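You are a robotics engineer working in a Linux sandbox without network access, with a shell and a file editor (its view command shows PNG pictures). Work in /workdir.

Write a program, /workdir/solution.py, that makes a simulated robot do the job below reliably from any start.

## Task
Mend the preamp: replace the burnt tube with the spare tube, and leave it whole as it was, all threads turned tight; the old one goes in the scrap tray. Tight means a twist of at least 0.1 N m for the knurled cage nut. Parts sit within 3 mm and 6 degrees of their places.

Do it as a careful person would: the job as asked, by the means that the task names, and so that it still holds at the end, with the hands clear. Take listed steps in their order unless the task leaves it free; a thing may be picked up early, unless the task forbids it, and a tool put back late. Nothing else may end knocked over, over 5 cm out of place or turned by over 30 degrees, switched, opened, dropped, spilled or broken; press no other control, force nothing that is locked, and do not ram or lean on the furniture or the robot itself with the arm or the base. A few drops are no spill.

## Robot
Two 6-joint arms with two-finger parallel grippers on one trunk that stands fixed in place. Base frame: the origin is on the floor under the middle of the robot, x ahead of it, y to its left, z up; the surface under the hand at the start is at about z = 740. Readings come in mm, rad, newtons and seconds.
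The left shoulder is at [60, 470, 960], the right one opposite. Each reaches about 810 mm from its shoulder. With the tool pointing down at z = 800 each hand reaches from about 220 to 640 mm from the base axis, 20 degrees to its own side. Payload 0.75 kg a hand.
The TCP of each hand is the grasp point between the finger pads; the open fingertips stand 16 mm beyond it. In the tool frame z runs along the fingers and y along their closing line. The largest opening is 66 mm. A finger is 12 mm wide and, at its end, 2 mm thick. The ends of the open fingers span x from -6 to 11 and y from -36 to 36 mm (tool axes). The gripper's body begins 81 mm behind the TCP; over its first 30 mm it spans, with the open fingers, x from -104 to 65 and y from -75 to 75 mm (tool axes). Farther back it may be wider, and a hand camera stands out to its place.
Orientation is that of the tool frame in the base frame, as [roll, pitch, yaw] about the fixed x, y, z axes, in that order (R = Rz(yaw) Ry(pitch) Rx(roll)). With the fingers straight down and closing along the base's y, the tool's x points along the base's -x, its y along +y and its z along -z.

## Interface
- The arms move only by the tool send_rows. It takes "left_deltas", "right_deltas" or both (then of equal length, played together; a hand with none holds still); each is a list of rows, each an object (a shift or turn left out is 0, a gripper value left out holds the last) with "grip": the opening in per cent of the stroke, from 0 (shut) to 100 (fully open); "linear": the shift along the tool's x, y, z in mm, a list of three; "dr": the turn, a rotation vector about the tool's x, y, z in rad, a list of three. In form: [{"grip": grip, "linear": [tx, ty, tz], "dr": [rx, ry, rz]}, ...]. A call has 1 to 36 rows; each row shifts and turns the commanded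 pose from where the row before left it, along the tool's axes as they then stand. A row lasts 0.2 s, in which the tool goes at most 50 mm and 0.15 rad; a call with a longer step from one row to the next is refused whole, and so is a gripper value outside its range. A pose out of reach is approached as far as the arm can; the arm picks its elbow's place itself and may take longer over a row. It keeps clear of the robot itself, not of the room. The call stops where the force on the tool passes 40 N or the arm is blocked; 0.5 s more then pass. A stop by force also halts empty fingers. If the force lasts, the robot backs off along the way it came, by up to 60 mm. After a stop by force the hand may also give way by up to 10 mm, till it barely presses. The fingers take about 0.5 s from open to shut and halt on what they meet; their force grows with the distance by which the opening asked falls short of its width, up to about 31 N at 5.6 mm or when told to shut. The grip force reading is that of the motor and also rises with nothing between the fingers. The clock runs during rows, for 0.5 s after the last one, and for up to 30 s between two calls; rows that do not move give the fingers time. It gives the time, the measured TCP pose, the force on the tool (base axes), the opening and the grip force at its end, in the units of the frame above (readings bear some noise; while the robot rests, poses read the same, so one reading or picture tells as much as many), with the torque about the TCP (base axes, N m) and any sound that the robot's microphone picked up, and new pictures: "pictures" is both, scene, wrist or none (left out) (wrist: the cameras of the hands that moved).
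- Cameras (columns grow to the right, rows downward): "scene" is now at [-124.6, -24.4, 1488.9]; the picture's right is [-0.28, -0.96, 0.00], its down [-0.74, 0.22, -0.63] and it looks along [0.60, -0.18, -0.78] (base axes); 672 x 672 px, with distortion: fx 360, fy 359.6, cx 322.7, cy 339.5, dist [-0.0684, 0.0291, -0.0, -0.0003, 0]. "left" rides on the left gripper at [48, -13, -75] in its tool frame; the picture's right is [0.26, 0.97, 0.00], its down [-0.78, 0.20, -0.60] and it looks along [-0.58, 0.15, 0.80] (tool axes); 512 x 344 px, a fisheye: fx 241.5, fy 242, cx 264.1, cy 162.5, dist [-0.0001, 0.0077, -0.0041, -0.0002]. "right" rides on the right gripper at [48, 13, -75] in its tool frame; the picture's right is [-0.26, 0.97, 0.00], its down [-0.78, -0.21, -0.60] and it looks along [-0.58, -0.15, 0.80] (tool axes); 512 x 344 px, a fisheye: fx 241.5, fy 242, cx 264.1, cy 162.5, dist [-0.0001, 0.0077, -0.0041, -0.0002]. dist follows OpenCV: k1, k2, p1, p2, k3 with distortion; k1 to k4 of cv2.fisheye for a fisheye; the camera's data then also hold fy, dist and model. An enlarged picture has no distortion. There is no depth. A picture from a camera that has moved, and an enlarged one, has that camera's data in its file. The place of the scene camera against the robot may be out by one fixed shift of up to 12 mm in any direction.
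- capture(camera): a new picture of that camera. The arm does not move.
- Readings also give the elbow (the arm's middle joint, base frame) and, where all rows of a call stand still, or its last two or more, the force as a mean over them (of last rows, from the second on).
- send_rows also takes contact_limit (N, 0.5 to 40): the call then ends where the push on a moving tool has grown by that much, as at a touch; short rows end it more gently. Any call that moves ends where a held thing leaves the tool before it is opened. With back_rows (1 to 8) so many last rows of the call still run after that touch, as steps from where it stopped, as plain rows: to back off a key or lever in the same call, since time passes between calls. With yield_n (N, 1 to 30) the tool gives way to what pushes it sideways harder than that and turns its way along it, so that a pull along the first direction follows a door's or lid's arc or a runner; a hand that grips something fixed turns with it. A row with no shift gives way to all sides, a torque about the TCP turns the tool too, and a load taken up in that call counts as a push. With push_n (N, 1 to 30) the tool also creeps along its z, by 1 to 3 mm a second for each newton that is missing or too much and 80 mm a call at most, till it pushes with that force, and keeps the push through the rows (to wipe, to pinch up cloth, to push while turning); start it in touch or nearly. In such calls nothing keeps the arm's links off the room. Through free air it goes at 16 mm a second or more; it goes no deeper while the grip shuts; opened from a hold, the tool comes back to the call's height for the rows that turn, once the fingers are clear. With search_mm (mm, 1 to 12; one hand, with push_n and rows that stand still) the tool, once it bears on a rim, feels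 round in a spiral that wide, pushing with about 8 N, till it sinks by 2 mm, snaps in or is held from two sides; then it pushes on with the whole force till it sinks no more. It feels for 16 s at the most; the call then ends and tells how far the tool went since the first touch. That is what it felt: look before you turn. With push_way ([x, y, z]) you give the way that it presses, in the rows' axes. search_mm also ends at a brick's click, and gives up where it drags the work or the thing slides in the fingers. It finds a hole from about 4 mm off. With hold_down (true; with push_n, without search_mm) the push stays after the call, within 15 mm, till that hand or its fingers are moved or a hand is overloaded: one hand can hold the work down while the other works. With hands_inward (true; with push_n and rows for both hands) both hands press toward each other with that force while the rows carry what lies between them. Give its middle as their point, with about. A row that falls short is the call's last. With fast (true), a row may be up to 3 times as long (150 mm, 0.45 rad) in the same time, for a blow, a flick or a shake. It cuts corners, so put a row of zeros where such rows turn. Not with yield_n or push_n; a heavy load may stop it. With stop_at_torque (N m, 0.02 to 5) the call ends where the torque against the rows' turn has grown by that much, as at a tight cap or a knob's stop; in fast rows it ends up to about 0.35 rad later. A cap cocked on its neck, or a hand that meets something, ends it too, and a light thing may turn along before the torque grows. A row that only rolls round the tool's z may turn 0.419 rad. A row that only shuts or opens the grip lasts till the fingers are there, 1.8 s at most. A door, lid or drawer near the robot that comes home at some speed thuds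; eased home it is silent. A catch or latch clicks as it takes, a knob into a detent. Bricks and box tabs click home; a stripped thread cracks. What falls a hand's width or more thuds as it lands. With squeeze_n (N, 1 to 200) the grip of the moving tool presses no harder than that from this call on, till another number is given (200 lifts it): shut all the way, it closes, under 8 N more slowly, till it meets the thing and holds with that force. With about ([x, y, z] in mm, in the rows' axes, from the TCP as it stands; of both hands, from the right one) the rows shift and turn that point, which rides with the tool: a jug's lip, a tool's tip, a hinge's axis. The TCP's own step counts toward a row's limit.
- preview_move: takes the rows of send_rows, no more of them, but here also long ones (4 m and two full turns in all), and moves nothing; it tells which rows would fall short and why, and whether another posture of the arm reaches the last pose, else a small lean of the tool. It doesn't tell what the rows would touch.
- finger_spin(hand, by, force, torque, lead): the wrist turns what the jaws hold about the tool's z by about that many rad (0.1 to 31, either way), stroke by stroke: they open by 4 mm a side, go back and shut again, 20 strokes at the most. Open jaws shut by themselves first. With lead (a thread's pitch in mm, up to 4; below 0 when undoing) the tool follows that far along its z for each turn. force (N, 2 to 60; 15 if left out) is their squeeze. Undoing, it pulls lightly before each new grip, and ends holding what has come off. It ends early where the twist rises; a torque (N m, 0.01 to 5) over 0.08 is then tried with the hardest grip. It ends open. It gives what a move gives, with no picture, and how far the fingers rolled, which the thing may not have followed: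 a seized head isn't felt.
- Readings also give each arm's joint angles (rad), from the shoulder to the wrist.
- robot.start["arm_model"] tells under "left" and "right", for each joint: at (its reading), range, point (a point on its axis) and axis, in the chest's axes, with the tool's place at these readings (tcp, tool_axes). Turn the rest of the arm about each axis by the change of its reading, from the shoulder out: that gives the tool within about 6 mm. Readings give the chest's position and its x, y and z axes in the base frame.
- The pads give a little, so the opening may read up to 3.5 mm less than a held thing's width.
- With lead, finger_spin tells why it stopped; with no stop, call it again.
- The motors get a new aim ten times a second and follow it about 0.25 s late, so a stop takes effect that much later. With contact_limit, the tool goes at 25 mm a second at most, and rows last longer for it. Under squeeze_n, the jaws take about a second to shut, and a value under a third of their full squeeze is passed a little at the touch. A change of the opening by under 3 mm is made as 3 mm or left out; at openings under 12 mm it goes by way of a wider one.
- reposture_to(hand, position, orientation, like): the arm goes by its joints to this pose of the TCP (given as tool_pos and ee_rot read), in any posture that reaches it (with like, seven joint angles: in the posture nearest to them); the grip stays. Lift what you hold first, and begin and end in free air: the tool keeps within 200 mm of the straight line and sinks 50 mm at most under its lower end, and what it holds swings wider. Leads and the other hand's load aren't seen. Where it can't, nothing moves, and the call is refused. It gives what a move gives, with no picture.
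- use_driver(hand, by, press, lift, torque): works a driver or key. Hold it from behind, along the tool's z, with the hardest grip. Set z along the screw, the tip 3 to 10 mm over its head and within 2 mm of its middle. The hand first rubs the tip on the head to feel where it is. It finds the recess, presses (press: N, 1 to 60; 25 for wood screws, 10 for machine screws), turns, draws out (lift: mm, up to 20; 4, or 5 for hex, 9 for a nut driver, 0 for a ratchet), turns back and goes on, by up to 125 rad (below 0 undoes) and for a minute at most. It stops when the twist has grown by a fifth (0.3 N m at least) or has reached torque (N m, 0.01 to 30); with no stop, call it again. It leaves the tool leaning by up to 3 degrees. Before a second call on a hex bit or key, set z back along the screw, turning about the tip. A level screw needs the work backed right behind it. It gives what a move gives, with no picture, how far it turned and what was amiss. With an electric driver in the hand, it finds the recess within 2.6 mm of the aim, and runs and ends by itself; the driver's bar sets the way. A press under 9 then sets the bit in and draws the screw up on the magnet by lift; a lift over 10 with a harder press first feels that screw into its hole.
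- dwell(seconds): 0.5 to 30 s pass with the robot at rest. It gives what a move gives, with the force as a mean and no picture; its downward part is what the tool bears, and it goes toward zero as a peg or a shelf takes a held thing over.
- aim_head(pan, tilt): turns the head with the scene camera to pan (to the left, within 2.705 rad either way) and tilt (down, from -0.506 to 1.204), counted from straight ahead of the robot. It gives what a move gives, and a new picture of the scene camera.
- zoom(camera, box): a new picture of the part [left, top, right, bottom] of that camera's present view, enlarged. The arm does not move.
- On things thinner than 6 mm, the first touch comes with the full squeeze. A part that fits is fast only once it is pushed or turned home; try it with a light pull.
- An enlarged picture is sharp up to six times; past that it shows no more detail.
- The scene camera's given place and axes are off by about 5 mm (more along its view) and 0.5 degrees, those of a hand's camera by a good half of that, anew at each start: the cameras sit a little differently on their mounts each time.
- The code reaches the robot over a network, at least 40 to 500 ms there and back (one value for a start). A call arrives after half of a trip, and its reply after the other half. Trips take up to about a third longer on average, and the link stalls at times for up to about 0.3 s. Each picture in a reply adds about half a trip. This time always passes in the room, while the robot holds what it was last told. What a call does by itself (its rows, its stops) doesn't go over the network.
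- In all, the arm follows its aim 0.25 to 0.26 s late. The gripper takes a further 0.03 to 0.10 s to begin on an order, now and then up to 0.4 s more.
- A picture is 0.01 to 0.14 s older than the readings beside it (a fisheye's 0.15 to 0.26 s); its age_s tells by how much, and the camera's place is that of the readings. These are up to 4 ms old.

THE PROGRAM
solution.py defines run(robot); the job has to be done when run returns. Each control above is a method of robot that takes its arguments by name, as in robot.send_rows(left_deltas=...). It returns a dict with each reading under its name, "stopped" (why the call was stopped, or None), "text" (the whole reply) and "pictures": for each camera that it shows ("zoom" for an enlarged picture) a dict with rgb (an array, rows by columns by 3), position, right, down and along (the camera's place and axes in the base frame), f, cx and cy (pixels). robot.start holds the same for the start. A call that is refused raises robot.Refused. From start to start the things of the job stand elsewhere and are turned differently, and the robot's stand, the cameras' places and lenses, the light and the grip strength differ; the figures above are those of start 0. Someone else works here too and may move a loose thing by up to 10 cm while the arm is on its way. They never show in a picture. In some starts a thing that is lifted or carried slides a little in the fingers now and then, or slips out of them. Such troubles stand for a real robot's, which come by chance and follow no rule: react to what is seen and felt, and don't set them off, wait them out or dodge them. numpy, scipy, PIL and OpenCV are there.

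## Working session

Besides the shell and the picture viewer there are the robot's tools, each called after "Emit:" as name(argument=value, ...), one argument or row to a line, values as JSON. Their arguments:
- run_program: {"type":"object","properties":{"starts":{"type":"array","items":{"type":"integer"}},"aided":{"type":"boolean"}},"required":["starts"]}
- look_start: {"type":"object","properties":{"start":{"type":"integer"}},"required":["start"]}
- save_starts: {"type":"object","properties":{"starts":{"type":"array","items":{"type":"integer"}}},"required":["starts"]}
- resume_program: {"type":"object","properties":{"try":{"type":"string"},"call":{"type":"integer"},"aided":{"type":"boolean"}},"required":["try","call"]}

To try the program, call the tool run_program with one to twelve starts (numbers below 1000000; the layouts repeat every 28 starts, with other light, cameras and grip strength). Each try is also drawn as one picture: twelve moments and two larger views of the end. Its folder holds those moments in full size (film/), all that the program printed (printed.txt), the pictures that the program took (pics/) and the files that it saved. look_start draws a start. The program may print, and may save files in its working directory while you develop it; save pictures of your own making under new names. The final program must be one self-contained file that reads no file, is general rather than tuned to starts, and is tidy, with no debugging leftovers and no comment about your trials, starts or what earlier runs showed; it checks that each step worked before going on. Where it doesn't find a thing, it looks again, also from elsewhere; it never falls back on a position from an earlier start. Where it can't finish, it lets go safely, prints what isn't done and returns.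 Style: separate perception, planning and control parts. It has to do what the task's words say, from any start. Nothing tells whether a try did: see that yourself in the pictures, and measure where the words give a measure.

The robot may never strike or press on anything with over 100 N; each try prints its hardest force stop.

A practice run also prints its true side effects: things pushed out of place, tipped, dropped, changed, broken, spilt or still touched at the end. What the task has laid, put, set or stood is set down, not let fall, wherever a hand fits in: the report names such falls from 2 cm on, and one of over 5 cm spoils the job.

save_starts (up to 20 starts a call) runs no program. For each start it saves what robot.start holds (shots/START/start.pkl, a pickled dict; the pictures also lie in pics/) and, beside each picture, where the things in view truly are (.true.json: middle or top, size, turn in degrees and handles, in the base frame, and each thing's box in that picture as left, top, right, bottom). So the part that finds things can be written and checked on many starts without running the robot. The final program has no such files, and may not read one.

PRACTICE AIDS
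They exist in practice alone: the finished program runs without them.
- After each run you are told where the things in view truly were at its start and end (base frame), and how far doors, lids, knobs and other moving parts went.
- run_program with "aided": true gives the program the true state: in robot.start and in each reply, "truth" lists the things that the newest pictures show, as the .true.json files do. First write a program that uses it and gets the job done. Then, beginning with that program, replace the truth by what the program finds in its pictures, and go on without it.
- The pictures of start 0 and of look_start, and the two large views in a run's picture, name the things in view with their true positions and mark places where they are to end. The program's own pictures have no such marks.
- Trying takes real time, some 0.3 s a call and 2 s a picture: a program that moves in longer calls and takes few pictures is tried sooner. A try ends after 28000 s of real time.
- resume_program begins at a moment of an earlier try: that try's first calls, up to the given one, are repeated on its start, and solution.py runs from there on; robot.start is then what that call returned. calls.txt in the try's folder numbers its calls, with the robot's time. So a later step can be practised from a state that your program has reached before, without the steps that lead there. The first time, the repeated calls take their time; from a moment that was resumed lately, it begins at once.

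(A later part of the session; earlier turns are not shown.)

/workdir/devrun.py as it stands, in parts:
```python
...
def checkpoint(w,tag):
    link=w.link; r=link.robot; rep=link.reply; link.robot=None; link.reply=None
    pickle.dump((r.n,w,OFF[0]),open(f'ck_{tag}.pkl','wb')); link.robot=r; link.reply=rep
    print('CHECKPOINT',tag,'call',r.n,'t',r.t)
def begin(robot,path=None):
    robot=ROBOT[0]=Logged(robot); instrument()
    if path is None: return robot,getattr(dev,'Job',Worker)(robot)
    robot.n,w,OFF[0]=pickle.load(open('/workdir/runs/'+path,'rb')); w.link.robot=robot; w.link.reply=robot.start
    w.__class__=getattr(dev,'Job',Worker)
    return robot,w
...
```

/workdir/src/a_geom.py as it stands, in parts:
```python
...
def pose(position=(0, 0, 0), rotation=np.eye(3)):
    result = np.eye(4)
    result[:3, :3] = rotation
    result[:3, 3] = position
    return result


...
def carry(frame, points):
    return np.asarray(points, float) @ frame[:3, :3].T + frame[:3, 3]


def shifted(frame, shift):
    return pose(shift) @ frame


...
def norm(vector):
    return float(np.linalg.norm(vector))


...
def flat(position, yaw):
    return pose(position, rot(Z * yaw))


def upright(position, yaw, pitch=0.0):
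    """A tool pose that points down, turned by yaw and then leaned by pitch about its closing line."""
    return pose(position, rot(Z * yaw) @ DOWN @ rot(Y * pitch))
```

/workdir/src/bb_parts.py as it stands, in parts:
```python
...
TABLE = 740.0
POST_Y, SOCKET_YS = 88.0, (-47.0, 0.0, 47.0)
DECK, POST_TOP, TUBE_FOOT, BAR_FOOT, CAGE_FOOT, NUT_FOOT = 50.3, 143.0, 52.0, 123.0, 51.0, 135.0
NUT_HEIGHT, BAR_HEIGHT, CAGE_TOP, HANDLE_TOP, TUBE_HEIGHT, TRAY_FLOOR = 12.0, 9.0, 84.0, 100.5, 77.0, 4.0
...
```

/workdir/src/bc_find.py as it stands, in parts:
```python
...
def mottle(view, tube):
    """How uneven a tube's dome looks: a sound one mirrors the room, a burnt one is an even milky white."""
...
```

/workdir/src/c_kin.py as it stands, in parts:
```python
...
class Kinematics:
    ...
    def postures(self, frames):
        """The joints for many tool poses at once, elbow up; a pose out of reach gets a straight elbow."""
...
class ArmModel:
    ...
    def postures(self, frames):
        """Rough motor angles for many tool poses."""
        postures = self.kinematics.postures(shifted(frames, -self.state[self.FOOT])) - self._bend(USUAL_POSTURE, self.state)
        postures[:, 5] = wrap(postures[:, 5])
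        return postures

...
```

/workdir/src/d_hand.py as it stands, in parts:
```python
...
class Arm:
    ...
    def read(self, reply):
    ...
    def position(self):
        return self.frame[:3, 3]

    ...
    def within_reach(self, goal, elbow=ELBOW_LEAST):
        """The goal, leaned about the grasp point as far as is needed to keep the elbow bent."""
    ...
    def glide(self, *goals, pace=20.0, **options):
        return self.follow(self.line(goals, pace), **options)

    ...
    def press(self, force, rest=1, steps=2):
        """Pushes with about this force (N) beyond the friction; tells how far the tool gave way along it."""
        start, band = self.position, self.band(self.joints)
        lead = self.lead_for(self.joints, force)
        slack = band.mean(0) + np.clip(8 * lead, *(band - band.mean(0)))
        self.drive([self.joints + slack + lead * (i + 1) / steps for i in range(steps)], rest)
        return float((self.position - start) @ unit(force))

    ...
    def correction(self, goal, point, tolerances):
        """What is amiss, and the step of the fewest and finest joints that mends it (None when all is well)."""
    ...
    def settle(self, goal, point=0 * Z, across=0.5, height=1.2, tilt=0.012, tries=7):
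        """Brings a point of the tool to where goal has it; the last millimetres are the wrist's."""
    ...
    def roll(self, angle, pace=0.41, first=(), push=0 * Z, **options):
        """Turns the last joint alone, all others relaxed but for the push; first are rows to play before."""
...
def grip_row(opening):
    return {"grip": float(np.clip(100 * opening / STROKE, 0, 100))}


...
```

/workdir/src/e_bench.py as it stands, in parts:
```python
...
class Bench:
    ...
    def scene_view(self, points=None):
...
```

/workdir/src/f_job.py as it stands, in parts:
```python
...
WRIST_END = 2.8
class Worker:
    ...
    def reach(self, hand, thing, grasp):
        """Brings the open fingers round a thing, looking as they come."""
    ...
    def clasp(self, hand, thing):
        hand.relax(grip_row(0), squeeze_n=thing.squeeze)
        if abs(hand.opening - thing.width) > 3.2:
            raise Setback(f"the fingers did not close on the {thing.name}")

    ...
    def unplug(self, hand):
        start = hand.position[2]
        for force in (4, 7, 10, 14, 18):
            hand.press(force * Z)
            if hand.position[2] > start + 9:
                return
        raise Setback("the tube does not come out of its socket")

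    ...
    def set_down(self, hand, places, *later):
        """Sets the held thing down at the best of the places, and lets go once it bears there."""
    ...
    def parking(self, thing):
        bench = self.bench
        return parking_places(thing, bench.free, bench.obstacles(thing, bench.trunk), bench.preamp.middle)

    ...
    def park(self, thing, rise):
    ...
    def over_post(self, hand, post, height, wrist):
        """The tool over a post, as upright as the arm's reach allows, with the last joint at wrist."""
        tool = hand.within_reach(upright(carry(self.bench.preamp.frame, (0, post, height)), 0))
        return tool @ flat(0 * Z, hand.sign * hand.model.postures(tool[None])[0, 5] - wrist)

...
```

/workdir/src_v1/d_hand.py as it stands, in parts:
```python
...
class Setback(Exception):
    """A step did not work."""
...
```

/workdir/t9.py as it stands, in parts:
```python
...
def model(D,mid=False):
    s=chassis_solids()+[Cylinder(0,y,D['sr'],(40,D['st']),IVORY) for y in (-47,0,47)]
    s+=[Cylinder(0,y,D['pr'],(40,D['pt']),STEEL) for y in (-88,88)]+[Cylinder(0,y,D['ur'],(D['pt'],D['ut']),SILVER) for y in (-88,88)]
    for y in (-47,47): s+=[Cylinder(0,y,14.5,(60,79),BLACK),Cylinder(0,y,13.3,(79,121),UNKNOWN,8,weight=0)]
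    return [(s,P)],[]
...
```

```bash
cd /workdir; cat src/d_hand.py src/f_job.py
```

```text
# ======================================================================
# Control: one arm with its gripper and camera
# ======================================================================

STROKE = 66.0
STIFFNESS = np.array([110.0, 120.0, 220.0, 42.0, 60.0, 14.0])
SELF_STEERING = {"push_n", "yield_n"}
STRETCH = np.array([0, -0.5, 1, 0, -0.5, 0])
ROLL = np.eye(6)[5]


class Link:
    """The line to the robot; it hands each reply's readings to both hands."""

    def __init__(self, robot):
        self.robot, self.reply, self.hands = robot, robot.start, []

    def call(self, control, **arguments):
        try:
            reply = getattr(self.robot, control)(**arguments)
        except self.robot.Refused as refusal:
            raise Setback(f"the robot refused {control}: {refusal}") from refusal
        if "left_tool_pos" in reply:
            self.reply = reply
            for hand in self.hands:
                hand.read(reply)
        return reply


class Arm:
    """Moves one soft arm. Each motor's aim is led ahead of its joint by what friction and load take."""

    def __init__(self, link, side):
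        self.link, self.side, self.sign = link, side, 1 if side == "left" else -1
        start = link.reply
        chest = pose(start["chest position"], np.array(start["chest axes"], float).T)
        self.kinematics = Kinematics(link.robot.start["arm_model"][side], chest)
        self.model = ArmModel(self.kinematics)
        self.joints, self.held = None, None
        self.read(start)
        self.aim = self.felt_aim()
        link.hands.append(self)

    def read(self, reply):
        turn = Rotation.from_euler("xyz", reply[self.side + "_ee_rot"]).as_matrix()
        told = pose(reply[self.side + "_tool_pos"], turn)
        joints = np.array(reply[self.side + "_joint angles"], float)[JOINTS]
        scale = np.array([6, 6, 6, 900, 900, 900.0])
        slope = self.kinematics.jacobian(joints) * scale[:, None]
        miss = twist_between(self.kinematics.forward(joints), told) * scale
        joints += np.linalg.solve(slope.T @ slope + 1500.0 ** 2 * np.eye(6), slope.T @ miss)
        if self.joints is not None:
            self.model.moved(norm((joints - self.joints) * [500, 500, 330, 200, 200, 100]))
        self.joints = joints
        self.opening = float(reply[self.side + "_grip_width"])
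        self.squeeze = float(reply[self.side + "_grip_force"])
        self.force = np.array(reply[self.side + "_wrist_force"], float)
        self.torque = np.array(reply[self.side + "_ft_torque"], float)

    @property
    def frame(self):
        return self.model.tool(self.joints)

    @property
    def position(self):
        return self.frame[:3, 3]

    def miss(self, goal):
        return twist_between(self.frame, goal)

    def band(self, joints):
        """The leads at which each joint just moves backwards and forwards, with what the hand holds."""
        return self.friction(joints) + (self.lead_for(joints, self.held.weight * Z) if self.held else 0)

    def friction(self, joints):
        points = self.kinematics.chain(joints)[1]
        reach = norm((points[4] - points[1])[:2])
        return np.array([[-3.5, -14 - 0.062 * reach, -12.5, -2.5, -5.5, -4], [2.5, -2.5, 2.5, 3.5, 3.5, 4]]) / 1000

    def felt_aim(self):
        """The motors' aim as their torques tell it."""
        _, points, axes = self.kinematics.chain(self.joints)
        torques = np.r_[(np.cross(points[4] - points[:3], self.force) * axes[:3]).sum(1) / 1000,
                        axes[3:] @ self.torque]
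        return self.joints + self.friction(self.joints).mean(0) - (torques - [0, 0.7, 0.2, 0, 0, 0]) / STIFFNESS

    def within_reach(self, goal, elbow=ELBOW_LEAST):
        """The goal, leaned about the grasp point as far as is needed to keep the elbow bent."""
        shoulder, span = self.model.span(elbow)
        for _ in range(6):
            arm = carry(goal, -HAND_LENGTH * Z) - shoulder
            axis = np.cross(goal[:3, 2], unit(arm))
            if norm(arm) < span + 0.01 or norm(axis) < 0.2:
                break
            goal = twist_pose(np.r_[0, 0, 0, axis * (norm(arm) - span) / HAND_LENGTH / (axis @ axis)], goal[:3, 3]) @ goal
        return goal

    def solve(self, goal):
        """Motor angles that truly put the tool at goal, or None."""
        joints = self.model.joints_for(self.within_reach(goal))
        if joints is None:
            return None
        joints[5] = wrap(joints[5])
        limits = self.kinematics.limits
        return joints if ((joints > limits[:, 0] + 0.04) & (joints < limits[:, 1] - 0.04)).all() else None

    def rows(self, aims):
        """Rows through the aims, split where a step is too long for one."""
        rows, before = [], self.aim
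        for aim in aims:
            step = twist_between(self.kinematics.forward(before), self.kinematics.forward(aim))
            only_rolls = np.abs(aim - before)[:5].max() < 1e-9
            count = int(max(norm(step[:3]) / 46, norm(step[3:]) / (0.41 if only_rolls else 0.143))) + 1
            frames = [self.kinematics.forward(before + (aim - before) * part / count) for part in range(count + 1)]
            for first, second in zip(frames, frames[1:]):
                step = inv(first) @ second
                row = {"linear": step[:3, 3].tolist(), "dr": rotvec(step[:3, :3]).tolist()}
                rows.append({"dr": [0.0, 0.0, row["dr"][2]]} if only_rolls else row)
            before = aim
        return rows

    def send(self, rows, aim=None, **options):
        """Plays rows that end at aim; tells whether all of them ran."""
        whole = True
        for first in range(0, len(rows), 36):
            reply = self.link.call("send_rows", **{self.side + "_deltas": rows[first:first + 36]}, **options)
            if reply["stopped"] or "out of reach" in reply["text"]:
                whole = False
                break
        if not whole or SELF_STEERING & set(options):
            self.aim = self.felt_aim()
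        elif aim is not None:
            self.aim = aim
        return whole

    def drive(self, aims, rest=0, **options):
        return self.send(self.rows(aims) + [{}] * rest, aims[-1], **options)

    def lead_for(self, joints, force):
        """The further lead that makes the tool push with force."""
        return self.kinematics.jacobian(joints)[:3].T @ force / 1000 / STIFFNESS

    def follow(self, postures, push=None, rest=0, **options):
        """Takes the joints through the postures; with push (N) the tool is expected to touch something."""
        start, band = self.joints, self.band(self.joints)
        lead, before, aims = np.clip(self.aim - start, *band), start, []
        for joints in postures:
            way, band = joints - before, self.band(joints)
            lead = lead + np.clip(np.where(way > 0, band[1], band[0]) - lead, -30 * abs(way), 30 * abs(way))
            aims.append(joints + lead + (0 if push is None else self.lead_for(joints, push)))
            before = joints
        whole = self.drive(aims, rest, **options)
        if whole and push is None:
            self.forgive_stretch()
            arrived = (np.abs(self.joints - start) > 0.004) & (np.abs(lead - band).min(0) < 0.001)
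            self.aim = self.aim + np.where(arrived, 0.5, 0) * (self.joints + lead - self.aim)
            self.aim = np.clip(self.aim, self.joints + band[0] - 0.012, self.joints + band[1] + 0.012)
        return whole

    def forgive_stretch(self):
        """The robot solves a nearly stretched arm loosely; the elbow shows by how much."""
        lead, band = (self.aim - self.joints)[2], self.band(self.joints)[:, 2]
        self.aim = self.aim - STRETCH * (lead - np.clip(lead, *band))

    def line(self, goals, pace, start=None):
        """Postures along straight lines through the goals, at most pace mm apart."""
        postures = [self.joints if start is None else start]
        frame = self.model.tool(postures[0])
        for goal in goals:
            twist = twist_between(frame, goal)
            count = int(max(norm(twist[:3]) / pace, norm(twist[3:]) / min(0.12, pace / 150))) + 1
            for part in (np.arange(count) + 1) / count:
                joints = self.solve(twist_pose(twist * part, frame[:3, 3]) @ frame)
                if joints is None or np.abs(joints - postures[-1]).max() > 1.0:
                    raise Setback(f"the {self.side} hand cannot reach {goal[:3, 3].round()}")
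                postures.append(joints)
            frame = goal
        return postures[1:]

    def glide(self, *goals, pace=20.0, **options):
        return self.follow(self.line(goals, pace), **options)

    def arc(self, start, end, pace):
        """Postures along a straight line in joint space."""
        frames = self.kinematics.skeletons(np.linspace(start, end, 13))[2]
        steps = np.array([twist_between(before, after) for before, after in zip(frames, frames[1:])])
        length = np.linalg.norm(steps[:, :3], axis=1).max() / pace
        turn = np.linalg.norm(steps[:, 3:], axis=1).max() / min(0.125, pace / 240)
        return list(np.linspace(start, end, int(12 * max(length, turn)) + 2)[1:])

    def press(self, force, rest=1, steps=2):
        """Pushes with about this force (N) beyond the friction; tells how far the tool gave way along it."""
        start, band = self.position, self.band(self.joints)
        lead = self.lead_for(self.joints, force)
        slack = band.mean(0) + np.clip(8 * lead, *(band - band.mean(0)))
        self.drive([self.joints + slack + lead * (i + 1) / steps for i in range(steps)], rest)
        return float((self.position - start) @ unit(force))

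    def relax(self, *then, **options):
        """Aims at the middle of each joint's friction, where the arm neither pushes nor creeps, then plays rows."""
        aim = self.joints + self.band(self.joints).mean(0)
        return self.send(self.rows([aim]) + list(then), aim, **options)

    def correction(self, goal, point, tolerances):
        """What is amiss, and the step of the fewest and finest joints that mends it (None when all is well)."""
        across, height, tilt = tolerances
        weights = across / np.array([across, across, height, tilt, tilt, tilt])
        here, goal = carry(self.frame, point), self.within_reach(goal)
        miss = np.r_[carry(goal, point) - here, self.miss(goal)[3:]] * weights
        slope = self.kinematics.jacobian(self.joints)
        slope[:3] += np.cross(slope[3:].T, here - self.position).T
        slope *= weights[:, None]
        choices = [[3, 4, 5], [0, 3, 4, 5], [0, 1, 3, 4, 5], [0, 2, 3, 4, 5], [0, 1, 2, 3, 4, 5]]
        stretched = self.joints[2] < ELBOW_LEAST - 0.08 and norm(miss[3:]) < 3 * across
        if max(norm(miss[:2]), abs(miss[2]), 0 if stretched else norm(miss[3:])) < across:
            return miss / weights, None
        for used in choices[:3] if stretched else choices:
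            step = np.zeros(6)
            step[used] = np.linalg.solve(slope[:, used].T @ slope[:, used] + 9 * np.eye(len(used)),
                                         slope[:, used].T @ miss)
            if norm(miss - slope @ step) < 0.7 * across:
                break
        return miss / weights, step

    def settle(self, goal, point=0 * Z, across=0.5, height=1.2, tilt=0.012, tries=7):
        """Brings a point of the tool to where goal has it; the last millimetres are the wrist's."""
        for attempt in range(tries + 1):
            miss, step = self.correction(goal, point, (across, height, tilt))
            if step is None or attempt == tries:
                return miss
            start, band = self.joints, self.band(self.joints)
            moving = np.abs(step) > 0.0008
            lead = np.where(moving, np.where(step > 0, band[1], band[0]), band.mean(0))
            if self.drive([start + step * moving + lead], rest=1):
                self.forgive_stretch()
                self.aim = self.aim + np.where(moving, 0.6, 0) * np.clip(self.joints + lead - self.aim, -0.012, 0.012)

    @property
    def wrist(self):
        """The last joint's angle, counted anticlockwise as seen from behind the hand."""
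        return self.sign * self.joints[5]

    def roll(self, angle, pace=0.41, first=(), push=0 * Z, **options):
        """Turns the last joint alone, all others relaxed but for the push; first are rows to play before."""
        relaxed = self.joints + self.band(self.joints).mean(0) + self.lead_for(self.joints, push)
        count = int(abs(angle) / pace) + 1
        aims = [relaxed + ROLL * self.sign * angle * i / count for i in range(count + 1)]
        rows = self.rows(aims)
        return self.send(rows[:1] + list(first) + rows[1:], aims[-1], **options)


def grip_row(opening):
    return {"grip": float(np.clip(100 * opening / STROKE, 0, 100))}


class Hand(Arm):
    """An arm with its fingers and its camera."""

    def __init__(self, link, side):
        super().__init__(link, side)
        picture = link.call("capture", camera=side)["pictures"][side]
        self.lens = View(picture)
        self.mount = inv(self.kinematics.forward(self.joints)) @ self.lens.frame

    def grip(self, opening, rest=0, **options):
        return self.send([grip_row(opening)] + [{}] * rest, **options)

    def fingers(self, margin=1.5):
        return finger_solids(self.opening, margin=margin), self.frame

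    def view(self, box=None):
        if box is None:
            view = View(self.link.call("capture", camera=self.side)["pictures"][self.side])
        else:
            view = View(self.link.call("zoom", camera=self.side, box=[int(edge) for edge in box])["pictures"]["zoom"])
        view.frame = self.frame @ self.mount
        return view

    def close_view(self, points):
        """An enlarged picture of these points, or the plain one where they fill most of it."""
        self.lens.frame = self.frame @ self.mount
        return self.view(self.lens.box_round(points, 14, 80))

    def find_mount(self, openings=(66, 24)):
        """Measures where the camera sits against the fingertips."""
        views = []
        for opening in openings:
            self.grip(opening, rest=1)
            views.append((self.view((150, 50, 380, 204)), self.opening))
        spread, supports = np.array([2.5, 2.5, 2.5, 0.005, 0.005, 0.005]), []
        doubt, pivot = np.diag(spread ** 2), self.mount[:3, 3].copy()
        for view, opening in views:
            view.frame = self.mount
            bodies = [(finger_solids(opening, BLACK), np.eye(4))]
            start = None if supports else search_edges(view, bodies, [], 12 * Z, 36)
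            fit = fit_edges(view, bodies, [], pivot, doubt, (24, 14, 8, 5, 3), start=start)
            supports.append(fit.support)
            if fit.holds(0.6):
                self.mount, doubt = inv(fit.motion) @ self.mount, fit.covariance
        return min(supports) >= 0.6

    def register(self, view, landmarks, others, pivot, loose, least=40):
        """Corrects the arm's model by where the landmarks show in its camera's view.

        loose is how far they may have moved on the table (mm); the result is their share of the
        correction, or None where the picture does not show them.
        """
        slope, doubt = self.model.doubt(self.joints, pivot)
        own = np.diag(np.square([loose, loose, 0, 0, 0, min(loose / 50, 0.15)]))
        doubt, others = doubt + own, [*others, self.fingers(2.5)]
        blur = view.focal[0] * np.sqrt(np.trace(doubt[:3, :3])) / norm(pivot - view.eye)
        start, reaches = None, (8, 5, 3)
        if blur > 5:
            rolls = (-0.07, -0.035, 0, 0.035, 0.07) if doubt[5, 5] > 0.02 ** 2 else (0,)
            start = search_edges(view, landmarks, others, pivot, min(54, 3 * blur), rolls)
            reaches = (10, 8, 5, 3)
        fit = fit_edges(view, landmarks, others, pivot, doubt, reaches, start=start)
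        if not fit.holds(0.45, least):
            return None
        self.model.learn(slope, doubt, -fit.twist, fit.covariance)
        view.frame = self.frame @ self.mount
        return twist_pose(own @ np.linalg.solve(doubt, fit.twist), pivot)

    def outline(self):
        """Rough solids of the whole arm, for what it hides from the scene camera."""
        (elbow,), (wrist,), _ = self.model.skeletons(self.joints[None])
        bodies = [([Box((-35, 35), (-65, 65), (-80, 20), UNKNOWN), Box((-40, 70), (-85, 85), (-110, -65), UNKNOWN),
                    Box((-125, 45), (-45, 45), (-235, -88), UNKNOWN)], self.frame)]
        for start, end in ((self.kinematics.shoulder, elbow), (elbow, wrist)):
            turn = Rotation.align_vectors([unit(end - start)], [Z])[0].as_matrix()
            bodies.append(([Cylinder(0, 0, 55, (-40, norm(end - start) + 30), UNKNOWN)], pose(start, turn)))
        return bodies


# ======================================================================
# Control: the moves that the job is made of
# ======================================================================

WRIST_END = 2.8


class Worker:
    def __init__(self, robot):
        self.link = Link(robot)
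        self.hands = [Hand(self.link, side) for side in ("left", "right")]
        self.bench = Bench(self.link, self.hands)
        self.bench.preamp.doubt = 0.2

    @staticmethod
    def home_of(hand):
        return upright((250, 550 * hand.sign, 1080), 0)

    def at_home(self, hand):
        return norm(hand.miss(self.home_of(hand))[:3]) < 40

    def travel(self, hand, goal):
        """Takes the hand to goal round all known things, the other hand having gone out of its way."""
        for other in self.hands:
            if other is not hand and not self.at_home(other):
                self.go(other, self.home_of(other))
        self.go(hand, goal)

    def go(self, hand, goal):
        obstacles = [] if self.bench.preamp.place is None else self.bench.obstacles()
        pace = 26.0 if hand.held else 40.0
        for _ in range(3):
            if hand.follow(plan_route(hand, goal, obstacles, pace)):
                return
            if self.link.reply["stopped"]:
                break
        raise Setback(f"the {hand.side} arm was stopped on its way: {self.link.reply['stopped']}")

    def withdraw(self):
        for hand in self.hands:
            if not self.at_home(hand):
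                self.go(hand, self.home_of(hand))

    def orient(self):
        """Maps the bench, and measures each hand's camera against its fingers and each arm against the preamp."""
        bench = self.bench
        self.withdraw()
        self.link.call("aim_head", pan=0.25, tilt=0.95)
        if not bench.find_preamp():
            raise Setback("the preamp was not found")
        bench.map_table()
        bench.survey()
        for hand in self.hands:
            for pose_ in mount_poses(hand, bench.free, bench.obstacles())[:3]:
                self.travel(hand, pose_)
                if hand.find_mount():
                    break
            else:
                raise Setback(f"the {hand.side} camera does not see its fingers")
            for height, yaw in ((270, 0), (240, -60)):
                self.travel(hand, upright(carry(bench.preamp.frame, (-40, 60 * hand.sign, height)), yaw * DEG * hand.sign))
                if not bench.bearings(hand):
                    raise Setback(f"the {hand.side} camera does not see the preamp")

    def sight(self, hand, thing):
        """Looks at a thing from where the hand is, before it comes nearer."""
        if thing.bearer is self.bench.preamp:
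            found = self.bench.bearings(hand)
        else:
            found = self.bench.locate(hand, thing)
        if not found:
            raise Setback(f"the {thing.name} is not where it was")

    def reach(self, hand, thing, grasp):
        """Brings the open fingers round a thing, looking as they come."""
        hand.grip(thing.opening)
        self.travel(hand, shifted(thing.frame @ grasp, Z * 55))
        self.sight(hand, thing)
        hand.glide(shifted(thing.frame @ grasp, Z * 27), pace=10)
        self.sight(hand, thing)
        hand.glide(thing.frame @ grasp, pace=5)
        hand.settle(thing.frame @ grasp, across=0.9, height=1.2, tilt=0.02, tries=3)

    def clasp(self, hand, thing):
        hand.relax(grip_row(0), squeeze_n=thing.squeeze)
        if abs(hand.opening - thing.width) > 3.2:
            raise Setback(f"the fingers did not close on the {thing.name}")

    def take(self, plan, thing, rise):
        hand, seated = plan.hand, thing.bearer is not None
        self.reach(hand, thing, inv(thing.frame) @ plan.start @ plan.grasp)
        start = thing.frame @ inv(plan.known) @ plan.start
        self.clasp(hand, thing)
        offset = (inv(hand.frame) @ start @ plan.grasp)[:3, 3] * [1, 0, 1]
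        thing.bearer, thing.place, hand.held = hand, pose(offset) @ inv(plan.grasp), thing
        if seated and isinstance(thing, Tube):
            self.unplug(hand)
        hand.glide(shifted(start @ plan.grasp, Z * 12), shifted(start @ plan.grasp, Z * rise), pace=8)
        self.check_hold(hand)

    def unplug(self, hand):
        start = hand.position[2]
        for force in (4, 7, 10, 14, 18):
            hand.press(force * Z)
            if hand.position[2] > start + 9:
                return
        raise Setback("the tube does not come out of its socket")

    def check_hold(self, hand):
        if abs(hand.opening - hand.held.width) > 3.5:
            raise Setback(f"the {hand.held.name} has left the fingers")
        self.bench.measure_hold(hand)

    def hold_at(self, hand, frame):
        """The tool's pose that puts the held thing at frame."""
        return frame @ inv(hand.held.place)

    def release(self, hand, bearer=None):
        thing, hand.held = hand.held, None
        thing.hand_to(bearer)
        hand.relax(grip_row(thing.opening), {})
        hand.glide(shifted(hand.frame, Z * 40), pace=12)

    def set_down(self, hand, places, *later):
        """Sets the held thing down at the best of the places, and lets go once it bears there."""
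        thing = hand.held
        _, goal = places.best(hand, inv(thing.place), thing.opening, self.bench.obstacles())
        if goal is None:
            raise Setback(f"there is no place for the {thing.name}")
        self.travel(hand, shifted(self.hold_at(hand, goal), Z * 35))
        self.check_hold(hand)
        tool = self.hold_at(hand, goal)
        hand.glide(shifted(tool, Z * 9), pace=8)
        hand.glide(shifted(tool, -2 * Z), pace=3, push=-Z * (thing.weight + 0.7), rest=1)
        if hand.miss(tool)[2] < -7:
            hand.glide(shifted(tool, Z * 45), pace=10)
            raise Setback(f"something is in the way of the {thing.name}")
        self.release(hand)
        thing.lay(thing.spot)
        thing.doubt = 3.0

    def parking(self, thing):
        bench = self.bench
        return parking_places(thing, bench.free, bench.obstacles(thing, bench.trunk), bench.preamp.middle)

    def plan(self, thing, rise, goals):
        plan = plan_carry(self.hands, thing, likenesses(thing, thing.frame, rise), goals, self.bench.obstacles(thing))
        if plan:
            plan.known = thing.frame
        return plan

    def park(self, thing, rise):
        self.bench.survey()
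        places = self.parking(thing)
        plan = self.plan(thing, rise, places)
        if plan is None:
            raise Setback(f"no hand can lift the {thing.name}")
        self.take(plan, thing, rise)
        self.set_down(plan.hand, places)

    def over_post(self, hand, post, height, wrist):
        """The tool over a post, as upright as the arm's reach allows, with the last joint at wrist."""
        tool = hand.within_reach(upright(carry(self.bench.preamp.frame, (0, post, height)), 0))
        return tool @ flat(0 * Z, hand.sign * hand.model.postures(tool[None])[0, 5] - wrist)

    def hand_for(self, post):
        spot = carry(self.bench.preamp.frame, (0, post, 0))
        return min(self.hands, key=lambda hand: norm(spot - hand.kinematics.shoulder))

    def unscrew(self, nut):
        post = nut.place[1, 3]
        hand = self.hand_for(post)
        self.reach(hand, nut, inv(nut.frame) @ self.over_post(hand, post, nut.place[2, 3] + 17, -WRIST_END))
        for _ in range(12):
            self.clasp(hand, nut)
            hand.roll(WRIST_END - hand.wrist)
            nut.place[2, 3] = min(nut.place[2, 3] + 0.9, POST_TOP - 2)
            if hand.press(5 * Z) > 6:
                break
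            hand.roll(-WRIST_END - hand.wrist, first=[grip_row(nut.opening)])
            hand.settle(self.over_post(hand, post, nut.place[2, 3] + 17, -WRIST_END), across=1.0, height=1.5, tilt=0.03, tries=4)
        else:
            raise Setback(f"the {nut.name} does not come off")
        nut.bearer, nut.place, hand.held = hand, inv(upright(Z * 17, 0)), nut
        hand.glide(shifted(hand.frame, Z * 25), pace=10)
        self.check_hold(hand)
        self.set_down(hand, self.parking(nut))
```

```bash
cd /workdir; ls runs/021_start2 runs/021_start2/film runs/021_start2/pics; cat mont.py dev.py; sed -n 30,60p runs/021_start2/calls.txt | cut -c1-200; ls runs
```

```text
runs/021_start2:
calls.txt
ck_orient.pkl
film
film.png
fit007.jpg
fit007.pkl
fit010.jpg
fit010.pkl
fit011.jpg
fit011.pkl
fit012.jpg
fit012.pkl
fit017.jpg
fit017.pkl
fit019.jpg
fit019.pkl
fit021.jpg
fit021.pkl
fit027.jpg
fit027.pkl
fit029.jpg
fit029.pkl
fit031.jpg
fit031.pkl
fit034.jpg
fit034.pkl
fit036.jpg
fit036.pkl
pics
printed.txt
solution.py
timing.txt

runs/021_start2/film:
00_0s.png
01_9s.png
02_9s.png
03_10s.png
04_16s.png
05_32s.png
06_40s.png
07_55s.png
08_61s.png
09_73s.png
10_78s.png
11_88s.png

runs/021_start2/pics:
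000_left.json
000_left.png
000_right.json
000_right.png
000_scene.json
000_scene.png
001_left.json
001_left.png
002_right.json
002_right.png
006_scene.json
006_scene.png
007_scene.json
007_scene.png
008_zoom.json
008_zoom.png
009_scene.json
009_scene.png
010_scene.json
010_scene.png
011_zoom.json
011_zoom.png
012_zoom.json
012_zoom.png
013_zoom.json
013_zoom.png
016_zoom.json
016_zoom.png
019_zoom.json
019_zoom.png
021_left.json
021_left.png
024_left.json
024_left.png
029_zoom.json
029_zoom.png
031_zoom.json
031_zoom.png
034_right.json
034_right.png
036_right.json
036_right.png
040_right.json
040_right.png
042_right.json
042_right.png
import sys
from PIL import Image, ImageDraw
def mont(files,out,cols=2,scale=1.0):
    ims=[Image.open(f).convert('RGB') for f in files]
    w=int(max(i.width for i in ims)*scale);h=int(max(i.height for i in ims)*scale)
    rows=(len(ims)+cols-1)//cols
    M=Image.new('RGB',(w*cols,h*rows))
    for k,(f,i) in enumerate(zip(files,ims)):
        i=i.resize((int(i.width*scale),int(i.height*scale)),Image.LANCZOS)
        ImageDraw.Draw(i).text((3,3),f.split('/')[-1],fill=(0,255,0))
        M.paste(i,((k%cols)*w,(k//cols)*h))
    M.save(out)
if __name__=='__main__':
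    mont(sys.argv[3:],'pics/m.png',int(sys.argv[1]),float(sys.argv[2]))
import copy, glob, json, pickle, os, sys
for f in sorted(glob.glob('/workdir/src/*.py')):
    exec(compile(open(f).read(), f, 'exec'))
np.set_printoptions(precision=2,suppress=True,linewidth=170)
def load(png):
    d=json.load(open(png[:-4]+'.json')); d['rgb']=cv2.imread(png)[:,:,::-1].copy(); return View(d)
def overlay(view,bodies,others=(),scale=2,backdrop=None,img=None,col=(0,255,0)):
    im=cv2.resize(view.rgb,None,fx=scale,fy=scale,interpolation=cv2.INTER_CUBIC) if img is None else img
    p=visible_edges(view,bodies,others,WOOD if backdrop is None else backdrop)[0]
    for u in view.project(p):
        cv2.circle(im,tuple(np.round(((u+.5)*scale-.5)*16).astype(int)),14,col,-1,cv2.LINE_AA,4)
    return im
def save(im,name='m'): cv2.imwrite(f'/workdir/pics/{name}.png',im[:,:,::-1])
def grid(ims,cols):
    h=max(i.shape[0] for i in ims);w=max(i.shape[1] for i in ims);rows=-(-len(ims)//cols)
    M=np.zeros((h*rows,w*cols,3),np.uint8)
    for k,i in enumerate(ims): M[k//cols*h:k//cols*h+i.shape[0],k%cols*w:k%cols*w+i.shape[1]]=i
    return M
def label(im,t):
    cv2.putText(im,t,(4,14),cv2.FONT_HERSHEY_SIMPLEX,.5,(0,0,0),3,cv2.LINE_AA);cv2.putText(im,t,(4,14),cv2.FONT_HERSHEY_SIMPLEX,.5,(255,255,0),1,cv2.LINE_AA); return im
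30 42.8 s send_rows
31 42.9 s capture
32 43.8 s send_rows
33 49.4 s send_rows
34 49.5 s capture
35 50.8 s send_rows
36 50.9 s capture
37 52.8 s send_rows
38 53.8 s send_rows
39 54.8 s send_rows
40 55.9 s send_rows
41 57.1 s send_rows
42 60.6 s send_rows
43 61.8 s send_rows
44 65.8 s send_rows
45 66.8 s send_rows
46 67.8 s send_rows
47 69.0 s send_rows
48 72.7 s send_rows
49 73.9 s send_rows
50 77.8 s send_rows
51 78.8 s send_rows
52 79.8 s send_rows
53 80.8 s send_rows
54 81.9 s send_rows
55 83.1 s send_rows
56 85.2 s send_rows
57 86.3 s send_rows
58 87.5 s send_rows
002_start1
003_start1
004_start1
005_start1
006_start1
007_start0
007_start1
007_start7
008_start1
009_start1
010_start2
011_start2
012_start1
013_start1
014_start1
015_start2
016_start2
017_start2
018_start2
019_start2
020_start2
021_start2
```

```bash
cd /workdir; python mont.py 2 0.9 runs/021_start2/fit031.jpg runs/021_start2/fit034.jpg runs/021_start2/fit036.jpg runs/021_start2/film/08_61s.png; python - <<'E'
from PIL import Image
print(Image.open('/workdir/runs/021_start2/film/08_61s.png').size)
E
```

```text
(640, 400)
```

View /workdir/pics/m.png

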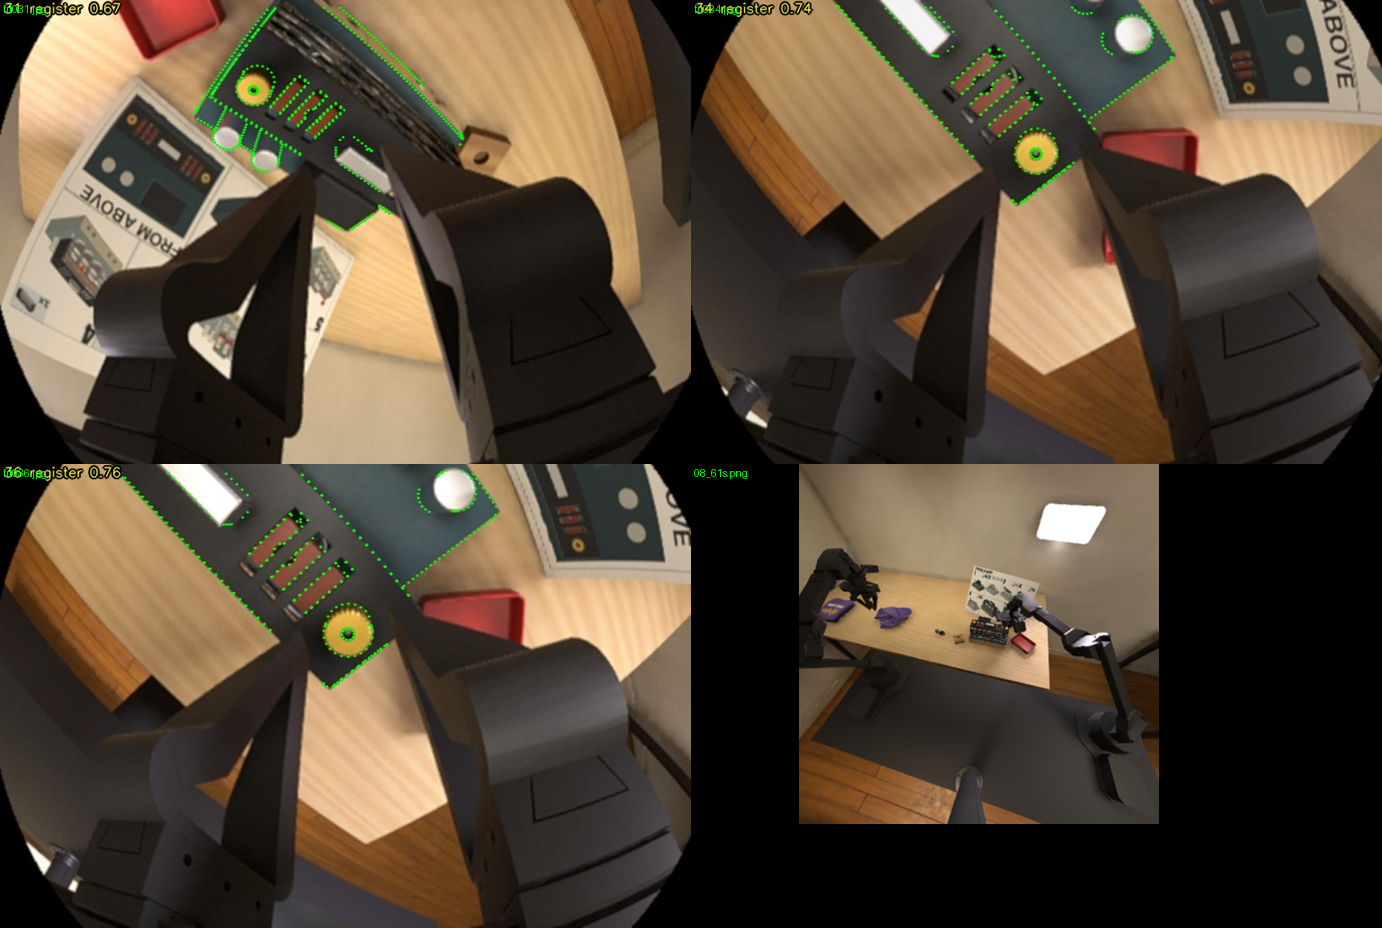

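```bash
cd /workdir; python - <<'E'
import re
p='src/f_job.py'; s=open(p).read()
i=s.index('    def over_post'); 
s=s[:i]+'''    def over_post(self, hand, post, height, wrist):
        """The tool with the nut's place in its fingers on a post, as upright as the arm's reach allows."""
        middle = carry(self.bench.preamp.frame, (0, post, height))
        tool = upright(middle, 0)
        for _ in range(4):
            tool = hand.within_reach(shifted(tool, middle - carry(tool, NUT_IN_HAND * Z)))
        return tool @ flat(0 * Z, hand.sign * hand.model.postures(tool[None])[0, 5] - wrist) @ pose(-0.7 * X)

    def hand_for(self, post):
        spot = carry(self.bench.preamp.frame, (0, post, 0))
        return min(self.hands, key=lambda hand: norm(spot - hand.kinematics.shoulder))

    def regrip(self, hand, nut, wrist):
        """Opens the fingers, turns the wrist back and shuts them on the nut again."""
        hand.roll(wrist - hand.wrist, first=[grip_row(nut.opening)])
        self.centre_on(hand, nut, wrist)
        self.clasp(hand, nut)

    def grip_on_post(self, hand, nut, wrist):
        height = NUT_FOOT + NUT_HEIGHT / 2 + 0.45 * (nut.place[2, 3] - NUT_FOOT)
        return self.over_post(hand, nut.place[1, 3], height, wrist)

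    def centre_on(self, hand, nut, wrist):
        hand.settle(self.grip_on_post(hand, nut, wrist), NUT_IN_HAND * Z, across=0.8, height=1.4, tilt=0.03)

    def unscrew(self, nut):
        hand = self.hand_for(nut.place[1, 3])
        self.reach(hand, nut, inv(nut.frame) @ self.grip_on_post(hand, nut, -WRIST_END))
        self.centre_on(hand, nut, -WRIST_END)
        self.clasp(hand, nut)
        for _ in range(12):
            start, grasp = hand.wrist, inv(nut.frame) @ hand.frame
            hand.roll(WRIST_END - start)
            self.check_grip(hand, nut)
            nut.place[2, 3] = min(nut.place[2, 3] + PITCH * (hand.wrist - start) / (2 * np.pi), NUT_FOOT + THREAD)
            if nut.place[2, 3] > NUT_FOOT + THREAD - 1.2 and hand.press(4 * Z) > 8:
                break
            self.regrip(hand, nut, -WRIST_END)
        else:
            raise Setback(f"the {nut.name} does not come off")
        nut.bearer, nut.place, hand.held = hand, inv(upright(Z * grasp[2, 3], 0)), nut
        hand.glide(shifted(hand.frame, Z * 25), pace=10)
        self.check_hold(hand)
        self.set_down(hand, self.parking(nut))
'''
s=s.replace("WRIST_END = 2.8\n","WRIST_END, NUT_IN_HAND = 2.8, 11.0\n")
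s=s.replace('''    def check_hold(self, hand):
        if abs(hand.opening - hand.held.width) > 3.5:
            raise Setback(f"the {hand.held.name} has left the fingers")
''','''    @staticmethod
    def check_grip(hand, thing):
        if abs(hand.opening - thing.width) > 3.5:
            raise Setback(f"the {thing.name} is not between the fingers")

    def check_hold(self, hand):
        self.check_grip(hand, hand.held)
''')
s=s.replace('''        if abs(hand.opening - thing.width) > 3.2:
            raise Setback(f"the fingers did not close on the {thing.name}")
''','''        self.check_grip(hand, thing)
''')
open(p,'w').write(s)
p='src/bb_parts.py'; s=open(p).read()
s=s.replace("POST_Y, SOCKET_YS = 88.0, (-47.0, 0.0, 47.0)","POST_Y, SOCKET_YS, PITCH, THREAD = 88.0, (-47.0, 0.0, 47.0), 1.0, 6.0")
open(p,'w').write(s)
p='src/d_hand.py'; s=open(p).read()
s=s.replace('''            miss, step = self.correction(goal, point, (across, height, tilt))
''','''            lenience = 1 if attempt < tries - 1 else 3
            miss, step = self.correction(goal, point, (across, height * lenience, tilt * lenience))
''')
open(p,'w').write(s)
E
cat > solution.py <<'E'
import sys; sys.path.insert(0,'/workdir')
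from devrun import *
def run(robot):
    robot,w=begin(robot,'021_start2/ck_orient.pkl'); b=w.bench
    for nut in b.nuts: w.unscrew(nut); checkpoint(w,nut.name[0]+'nut')
    w.park(b.cage,105); checkpoint(w,'cage')
    w.park(b.bar,45); checkpoint(w,'bar')
    v=b.scene_view(np.vstack([t.corners for t in b.tubes])); print([mottle(v,t) for t in b.tubes])
    checkpoint(w,'open')
E
```

```text
(no output)
```

Emit:
resume_program(
  try="021_start2",
  call=31,
  aided=true,
)

```text
start 2: the program crashed; ended at 238 s after 97 calls; force stops 0; side effects: pa nut0 on the floor; pa chassis is still touched; picture: runs/022_start2/film.png
truly, at the start (base frame, mm): clamp bar middle [457.0, 60.0, 868.0], turned -90.0 degrees; tube cage middle [457.0, 60.0, 841.0], turned -90.0 degrees; left tube middle [457.0, 107.0, 830.0], turned -90.0 degrees; spare tube middle [441.0, 367.0, 754.0], turned 161.0 degrees; right tube middle [457.0, 13.0, 830.0], turned -90.0 degrees; knurled cage nut middle [457.0, 148.0, 881.0], turned -90.0 degrees; knurled cage nut middle [457.0, -28.0, 881.0], turned -90.0 degrees; burnt tube middle [457.0, 60.0, 830.0], turned -90.0 degrees; scrap tray top [490.0, -153.0, 744.0], turned -123.0 degrees; tube stand middle [424.0, 235.0, 749.0], turned -60.0 degrees; scrap tray middle [490.0, -153.0, 753.0], turned -123.0 degrees; tube preamp middle [495.0, 60.0, 811.0], turned -90.0 degrees
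truly, at the end (base frame, mm): clamp bar middle [457.0, 60.0, 868.0], turned -90.0 degrees; tube cage middle [457.0, 60.0, 841.0], turned -90.0 degrees; left tube middle [457.0, 107.0, 830.0], turned -90.0 degrees; spare tube middle [441.0, 367.0, 754.0], turned 161.0 degrees; right tube middle [457.0, 13.0, 830.0], turned -90.0 degrees; knurled cage nut middle [-36.0, 425.0, 6.0], turned 48.0 degrees; knurled cage nut middle [324.0, -81.0, 746.0], turned -122.0 degrees; burnt tube middle [457.0, 60.0, 830.0], turned -90.0 degrees; scrap tray top [490.0, -153.0, 744.0], turned -123.0 degrees; tube preamp middle [495.0, 60.0, 811.0], turned -90.0 degrees; tube stand middle [424.0, 235.0, 749.0], turned -60.0 degrees; preamp leaflet middle [736.0, 49.0, 873.0], turned -103.0 degrees; scrap tray middle [490.0, -153.0, 753.0], turned -123.0 degrees
18.2 T 0.04 pos [455.26 157.99 892.43]
  #98 t172 roll -5.58 -> -2.79 open 29.4 T 0.04 pos [454.4  157.68 892.49]
  #98 t172 settle [ 0.5 -0.6 -0.1] [-0.3 -0.4 -0.5]
  #100 t177 roll 5.60 -> 2.79 open 18.5 T 0.01 pos [455.38 158.14 893.19]
  #101 t181 roll -5.59 -> -2.79 open 29.4 T -0.02 pos [454.39 157.54 893.84]
  #101 t181 settle [ 0.5 -0.4 -1. ] [-0.1 -0.6 -0.9]
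  #103 t186 roll 5.60 -> 2.79 open 18.5 T 0.04 pos [455.23 158.33 893.87]
  #104 t190 roll -5.59 -> -2.79 open 28.6 T 0.01 pos [453.96 157.85 894.43]
  #107 t193 settle [-0.4  0.5  0.6] [-0.2  0.2 -0. ]
  #109 t198 roll 5.59 -> 2.79 open 18.8 T -0.00 pos [455.4  157.05 893.54]
  #110 t202 roll -5.59 -> -2.79 open 28.6 T -0.02 pos [454.77 157.29 894.13]
  #110 t202 settle [-0.  -0.2 -0.5] [-0.2  0.2 -0.4]
  #112 t206 roll 5.59 -> 2.79 open 18.8 T -0.00 pos [455.18 157.91 894.6 ]
  #113 t210 roll -5.59 -> -2.79 open 28.8 T -0.03 pos [454.49 158.54 895.  ]
  #114 t211 settle [-0.2 -0.3 -1. ] [ 0.1 -0.  -0.2]
  #116 t216 roll 5.59 -> 2.79 open 19.0 T 0.01 pos [455.33 157.67 895.62]
  #117 t217 press [0. 0. 4.] -> 0.4 open 19.0 F [  1.8  -2.4 -17.2]
  #118 t221 roll -5.59 -> -2.78 open 29.1 T -0.07 pos [453.98 158.06 895.91]
  #122 t225 settle [0.4 0.2 1. ] [ 0.4  0.3 -0.2]
  #124 t230 roll 5.59 -> 2.79 open 19.0 T -0.01 pos [454.97 158.41 894.06]
  #125 t232 press [0. 0. 4.] -> 7.2 open 19.0 F [ 0.3  1.1 -8.2]
   #126 send_rows: None ['heard: thud, thud, thud, thud']
  #126 t236 roll -5.59 -> -2.79 open 29.1 T 0.05 pos [455.64 158.43 901.62]
  #127 t237 settle [0.4 0.3 1. ] [ 0.  -0.   0.2]
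Traceback (most recent call last):
  File "solution.py", line 5, in run
    for nut in b.nuts: w.unscrew(nut); checkpoint(w,nut.name[0]+'nut')
                       ~~~~~~~~~^^^^^
  File "/workdir/src/f_job.py", line 203, in unscrew
    self.regrip(hand, nut, -WRIST_END)
    ~~~~~~~~~~~^^^^^^^^^^^^^^^^^^^^^^^
  File "/workdir/src/f_job.py", line 182, in regrip
    self.clasp(hand, nut)
    ~~~~~~~~~~^^^^^^^^^^^
  File "/workdir/src/f_job.py", line 88, in clasp
    self.check_grip(hand, thing)
    ~~~~~~~~~~~~~~~^^^^^^^^^^^^^
  File "/workdir/src/f_job.py", line 113, in check_grip
    raise Setback(f"the {thing.name} is not between the fingers")
dev.Setback: the left nut is not between the fingers
```

```bash
cd /workdir; grep -n -v "roll" runs/022_start2/printed.txt | cut -c1-170 | sed -n 5,42p
python - <<'E'
p='src/f_job.py'; s=open(p).read()
i=s.index('    def unplug'); j=s.index('    @staticmethod\n    def check_grip')
s=s[:i]+'''    @staticmethod
    def comes_free(hand, forces):
        """Pulls upwards with these forces in turn; where the thing stays, the hand goes back to where it was."""
        start = hand.frame
        for force in forces:
            for _ in range(3):
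                rise = hand.press(force * Z)
                if hand.position[2] > start[2, 3] + 11:
                    return True
                if rise < 1.5:
                    break
        hand.glide(start, pace=4)
        return False

'''+s[j:]
s=s.replace('''        if seated and isinstance(thing, Tube):
            self.unplug(hand)
''','''        if seated and isinstance(thing, Tube) and not self.comes_free(hand, (4, 7, 10, 14, 18)):
            raise Setback("the tube does not come out of its socket")
''')
s=s.replace("hand.press(4 * Z) > 8:","self.comes_free(hand, (4, 5.5)):").replace("NUT_FOOT + THREAD - 1.2","NUT_FOOT + THREAD - 0.9")
open(p,'w').write(s)
E
grep CHECK runs/022_start2/printed.txt
```

```text
5:  #37 t53 glide True miss [2.  0.3 0. ] [-0.1 -0.1 -0.3] F [2.7 2.3 7.1]
6:  #38 t54 settle [0.4 0.2 0.1] [-0.1  0.4  0.1]
7:  #38 t54 settle [0.3 0.2 0.1] [-0.2  0.4  0.5]
10:  #45 t67 settle [-0.1  0.6  0.9] [ 0.5 -0.4  0.1]
13:  #52 t80 settle [0.2 0.5 0. ] [ 0.7 -0.7  0.1]
16:  #57 t90 settle [-0.6 -0.2  0.2] [ 0.8 -0.2 -0.2]
19:  #62 t101 settle [-0.2  0.5 -0. ] [ 0.8 -0.7 -0.4]
22:  #67 t112 settle [-0.1  0.3 -0.9] [ 0.8 -0.8 -0. ]
24:  #70 t118 press [0. 0. 4.] -> 0.1 open 18.5 F [ -7.   -6.2 -14.2]
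26:  #74 t125 settle [-0.6 -0.2 -0.1] [ 0.7 -0.3  0.3]
28:  #77 t131 press [0. 0. 4.] -> 16.3 open 18.2 F [18.8 18.8  0.7]
29:  #78 t132 glide True miss [0.8 0.5 0.8] [ 0.2 -0.2 -0. ] F [11.2 11.3 -3.7]
30:   fit#79 measure_hold n=55 s=0.37 [-1.8  0.1 -2.9] [ 3.5 -6.7 -0.7]
31:  #79 t132 measure_hold False open 18.2 [right nut: est-true [-0.7 -0.2 -0.5] tilt 10.7/11 yaw -153.9/26.0 true [459.0, -24.0, 928.0]]
32:  #80 t140 go right [320. -73. 789.] miss [-0.9 -3.5 -3.5] [-0.3  0.2 -0.3] q [ 0.94  0.63  1.55  0.07  0.97 -0.12]
33:   fit#81 measure_hold n=57 s=0.30 [ 1.5  1.5 -3.3] [ 1.4 -0.8 -0.1]
34:  #81 t140 measure_hold False open 18.2 [right nut: est-true [-1.5  2.2  1.5] tilt 0.4/2 yaw 60.3/-120.0 true [324.0, -80.0, 783.0]]
35:  #82 t141 glide True miss [0.9 2.1 1. ] [ 0.2 -0.1 -0.1] F [-3.5 -1.7  4.5]
36:  #83 t143 glide True miss [-1.  -1.5 -5. ] [-0.4  0.2  0.4] F [ -9.8 -15.6  14. ]
37:  #85 t146 glide True miss [-1.1 -0.1 -0.6] [-0.4  0.5  0.1] F [ 1.3  1.7 -8.8]
38:CHECKPOINT rnut call 85 t 145.5
39:  #87 t151 go right [ 250. -550. 1080.] miss [-1.1 -0.9 -1.1] [ 0.3  0.4 -0.4] q [-0.45 -0.45  1.94  0.07  1.67 -0.46]
40:  #88 t157 go left [455. 157. 947.] miss [ 0.1 -1.1  3.8] [ 0.2 -0.3 -0.2] q [ 0.68  0.59  1.08 -0.03  1.49 -2.8 ]
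41:   fit#89 register n=477 s=0.75 [-2.1 -1.1 -3.9] [ 0.6  0.1 -0.2]
42:  #90 t159 glide True miss [0.3 0.4 0.8] [ 0.3 -0.2  0. ] F [ 3.2 -1.6  4.7]
43:   fit#91 register n=346 s=0.77 [ 1.3  2.7 -1. ] [0.1 0.2 0.6]
44:  #92 t161 glide True miss [ 0.4  1.  -0.9] [-0.2 -0.1 -0.1] F [ 4.2 -3.1  8.4]
45:  #95 t164 settle [ 0.4  0.5 -1. ] [-0.4 -0.1  0.2]
46:  #95 t164 settle [ 0.4  0.4 -1. ] [-0.4 -0.1 -0.2]
49:  #98 t172 settle [ 0.5 -0.6 -0.1] [-0.3 -0.4 -0.5]
52:  #101 t181 settle [ 0.5 -0.4 -1. ] [-0.1 -0.6 -0.9]
55:  #107 t193 settle [-0.4  0.5  0.6] [-0.2  0.2 -0. ]
58:  #110 t202 settle [-0.  -0.2 -0.5] [-0.2  0.2 -0.4]
61:  #114 t211 settle [-0.2 -0.3 -1. ] [ 0.1 -0.  -0.2]
63:  #117 t217 press [0. 0. 4.] -> 0.4 open 19.0 F [  1.8  -2.4 -17.2]
65:  #122 t225 settle [0.4 0.2 1. ] [ 0.4  0.3 -0.2]
67:  #125 t232 press [0. 0. 4.] -> 7.2 open 19.0 F [ 0.3  1.1 -8.2]
68:   #126 send_rows: None ['heard: thud, thud, thud, thud']
CHECKPOINT rnut call 85 t 145.5
```

```bash
cd /workdir; python mont.py 2 0.8 runs/022_start2/fit079.jpg runs/022_start2/fit081.jpg; grep -A3 '"box"' runs/022_start2/pics/*zoom.json | tail -3; ls runs/022_start2/pics | tail
```

```text
044_right.json
044_right.png
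099_zoom.json
099_zoom.png
102_zoom.json
102_zoom.png
111_left.json
111_left.png
113_left.json
113_left.png
```

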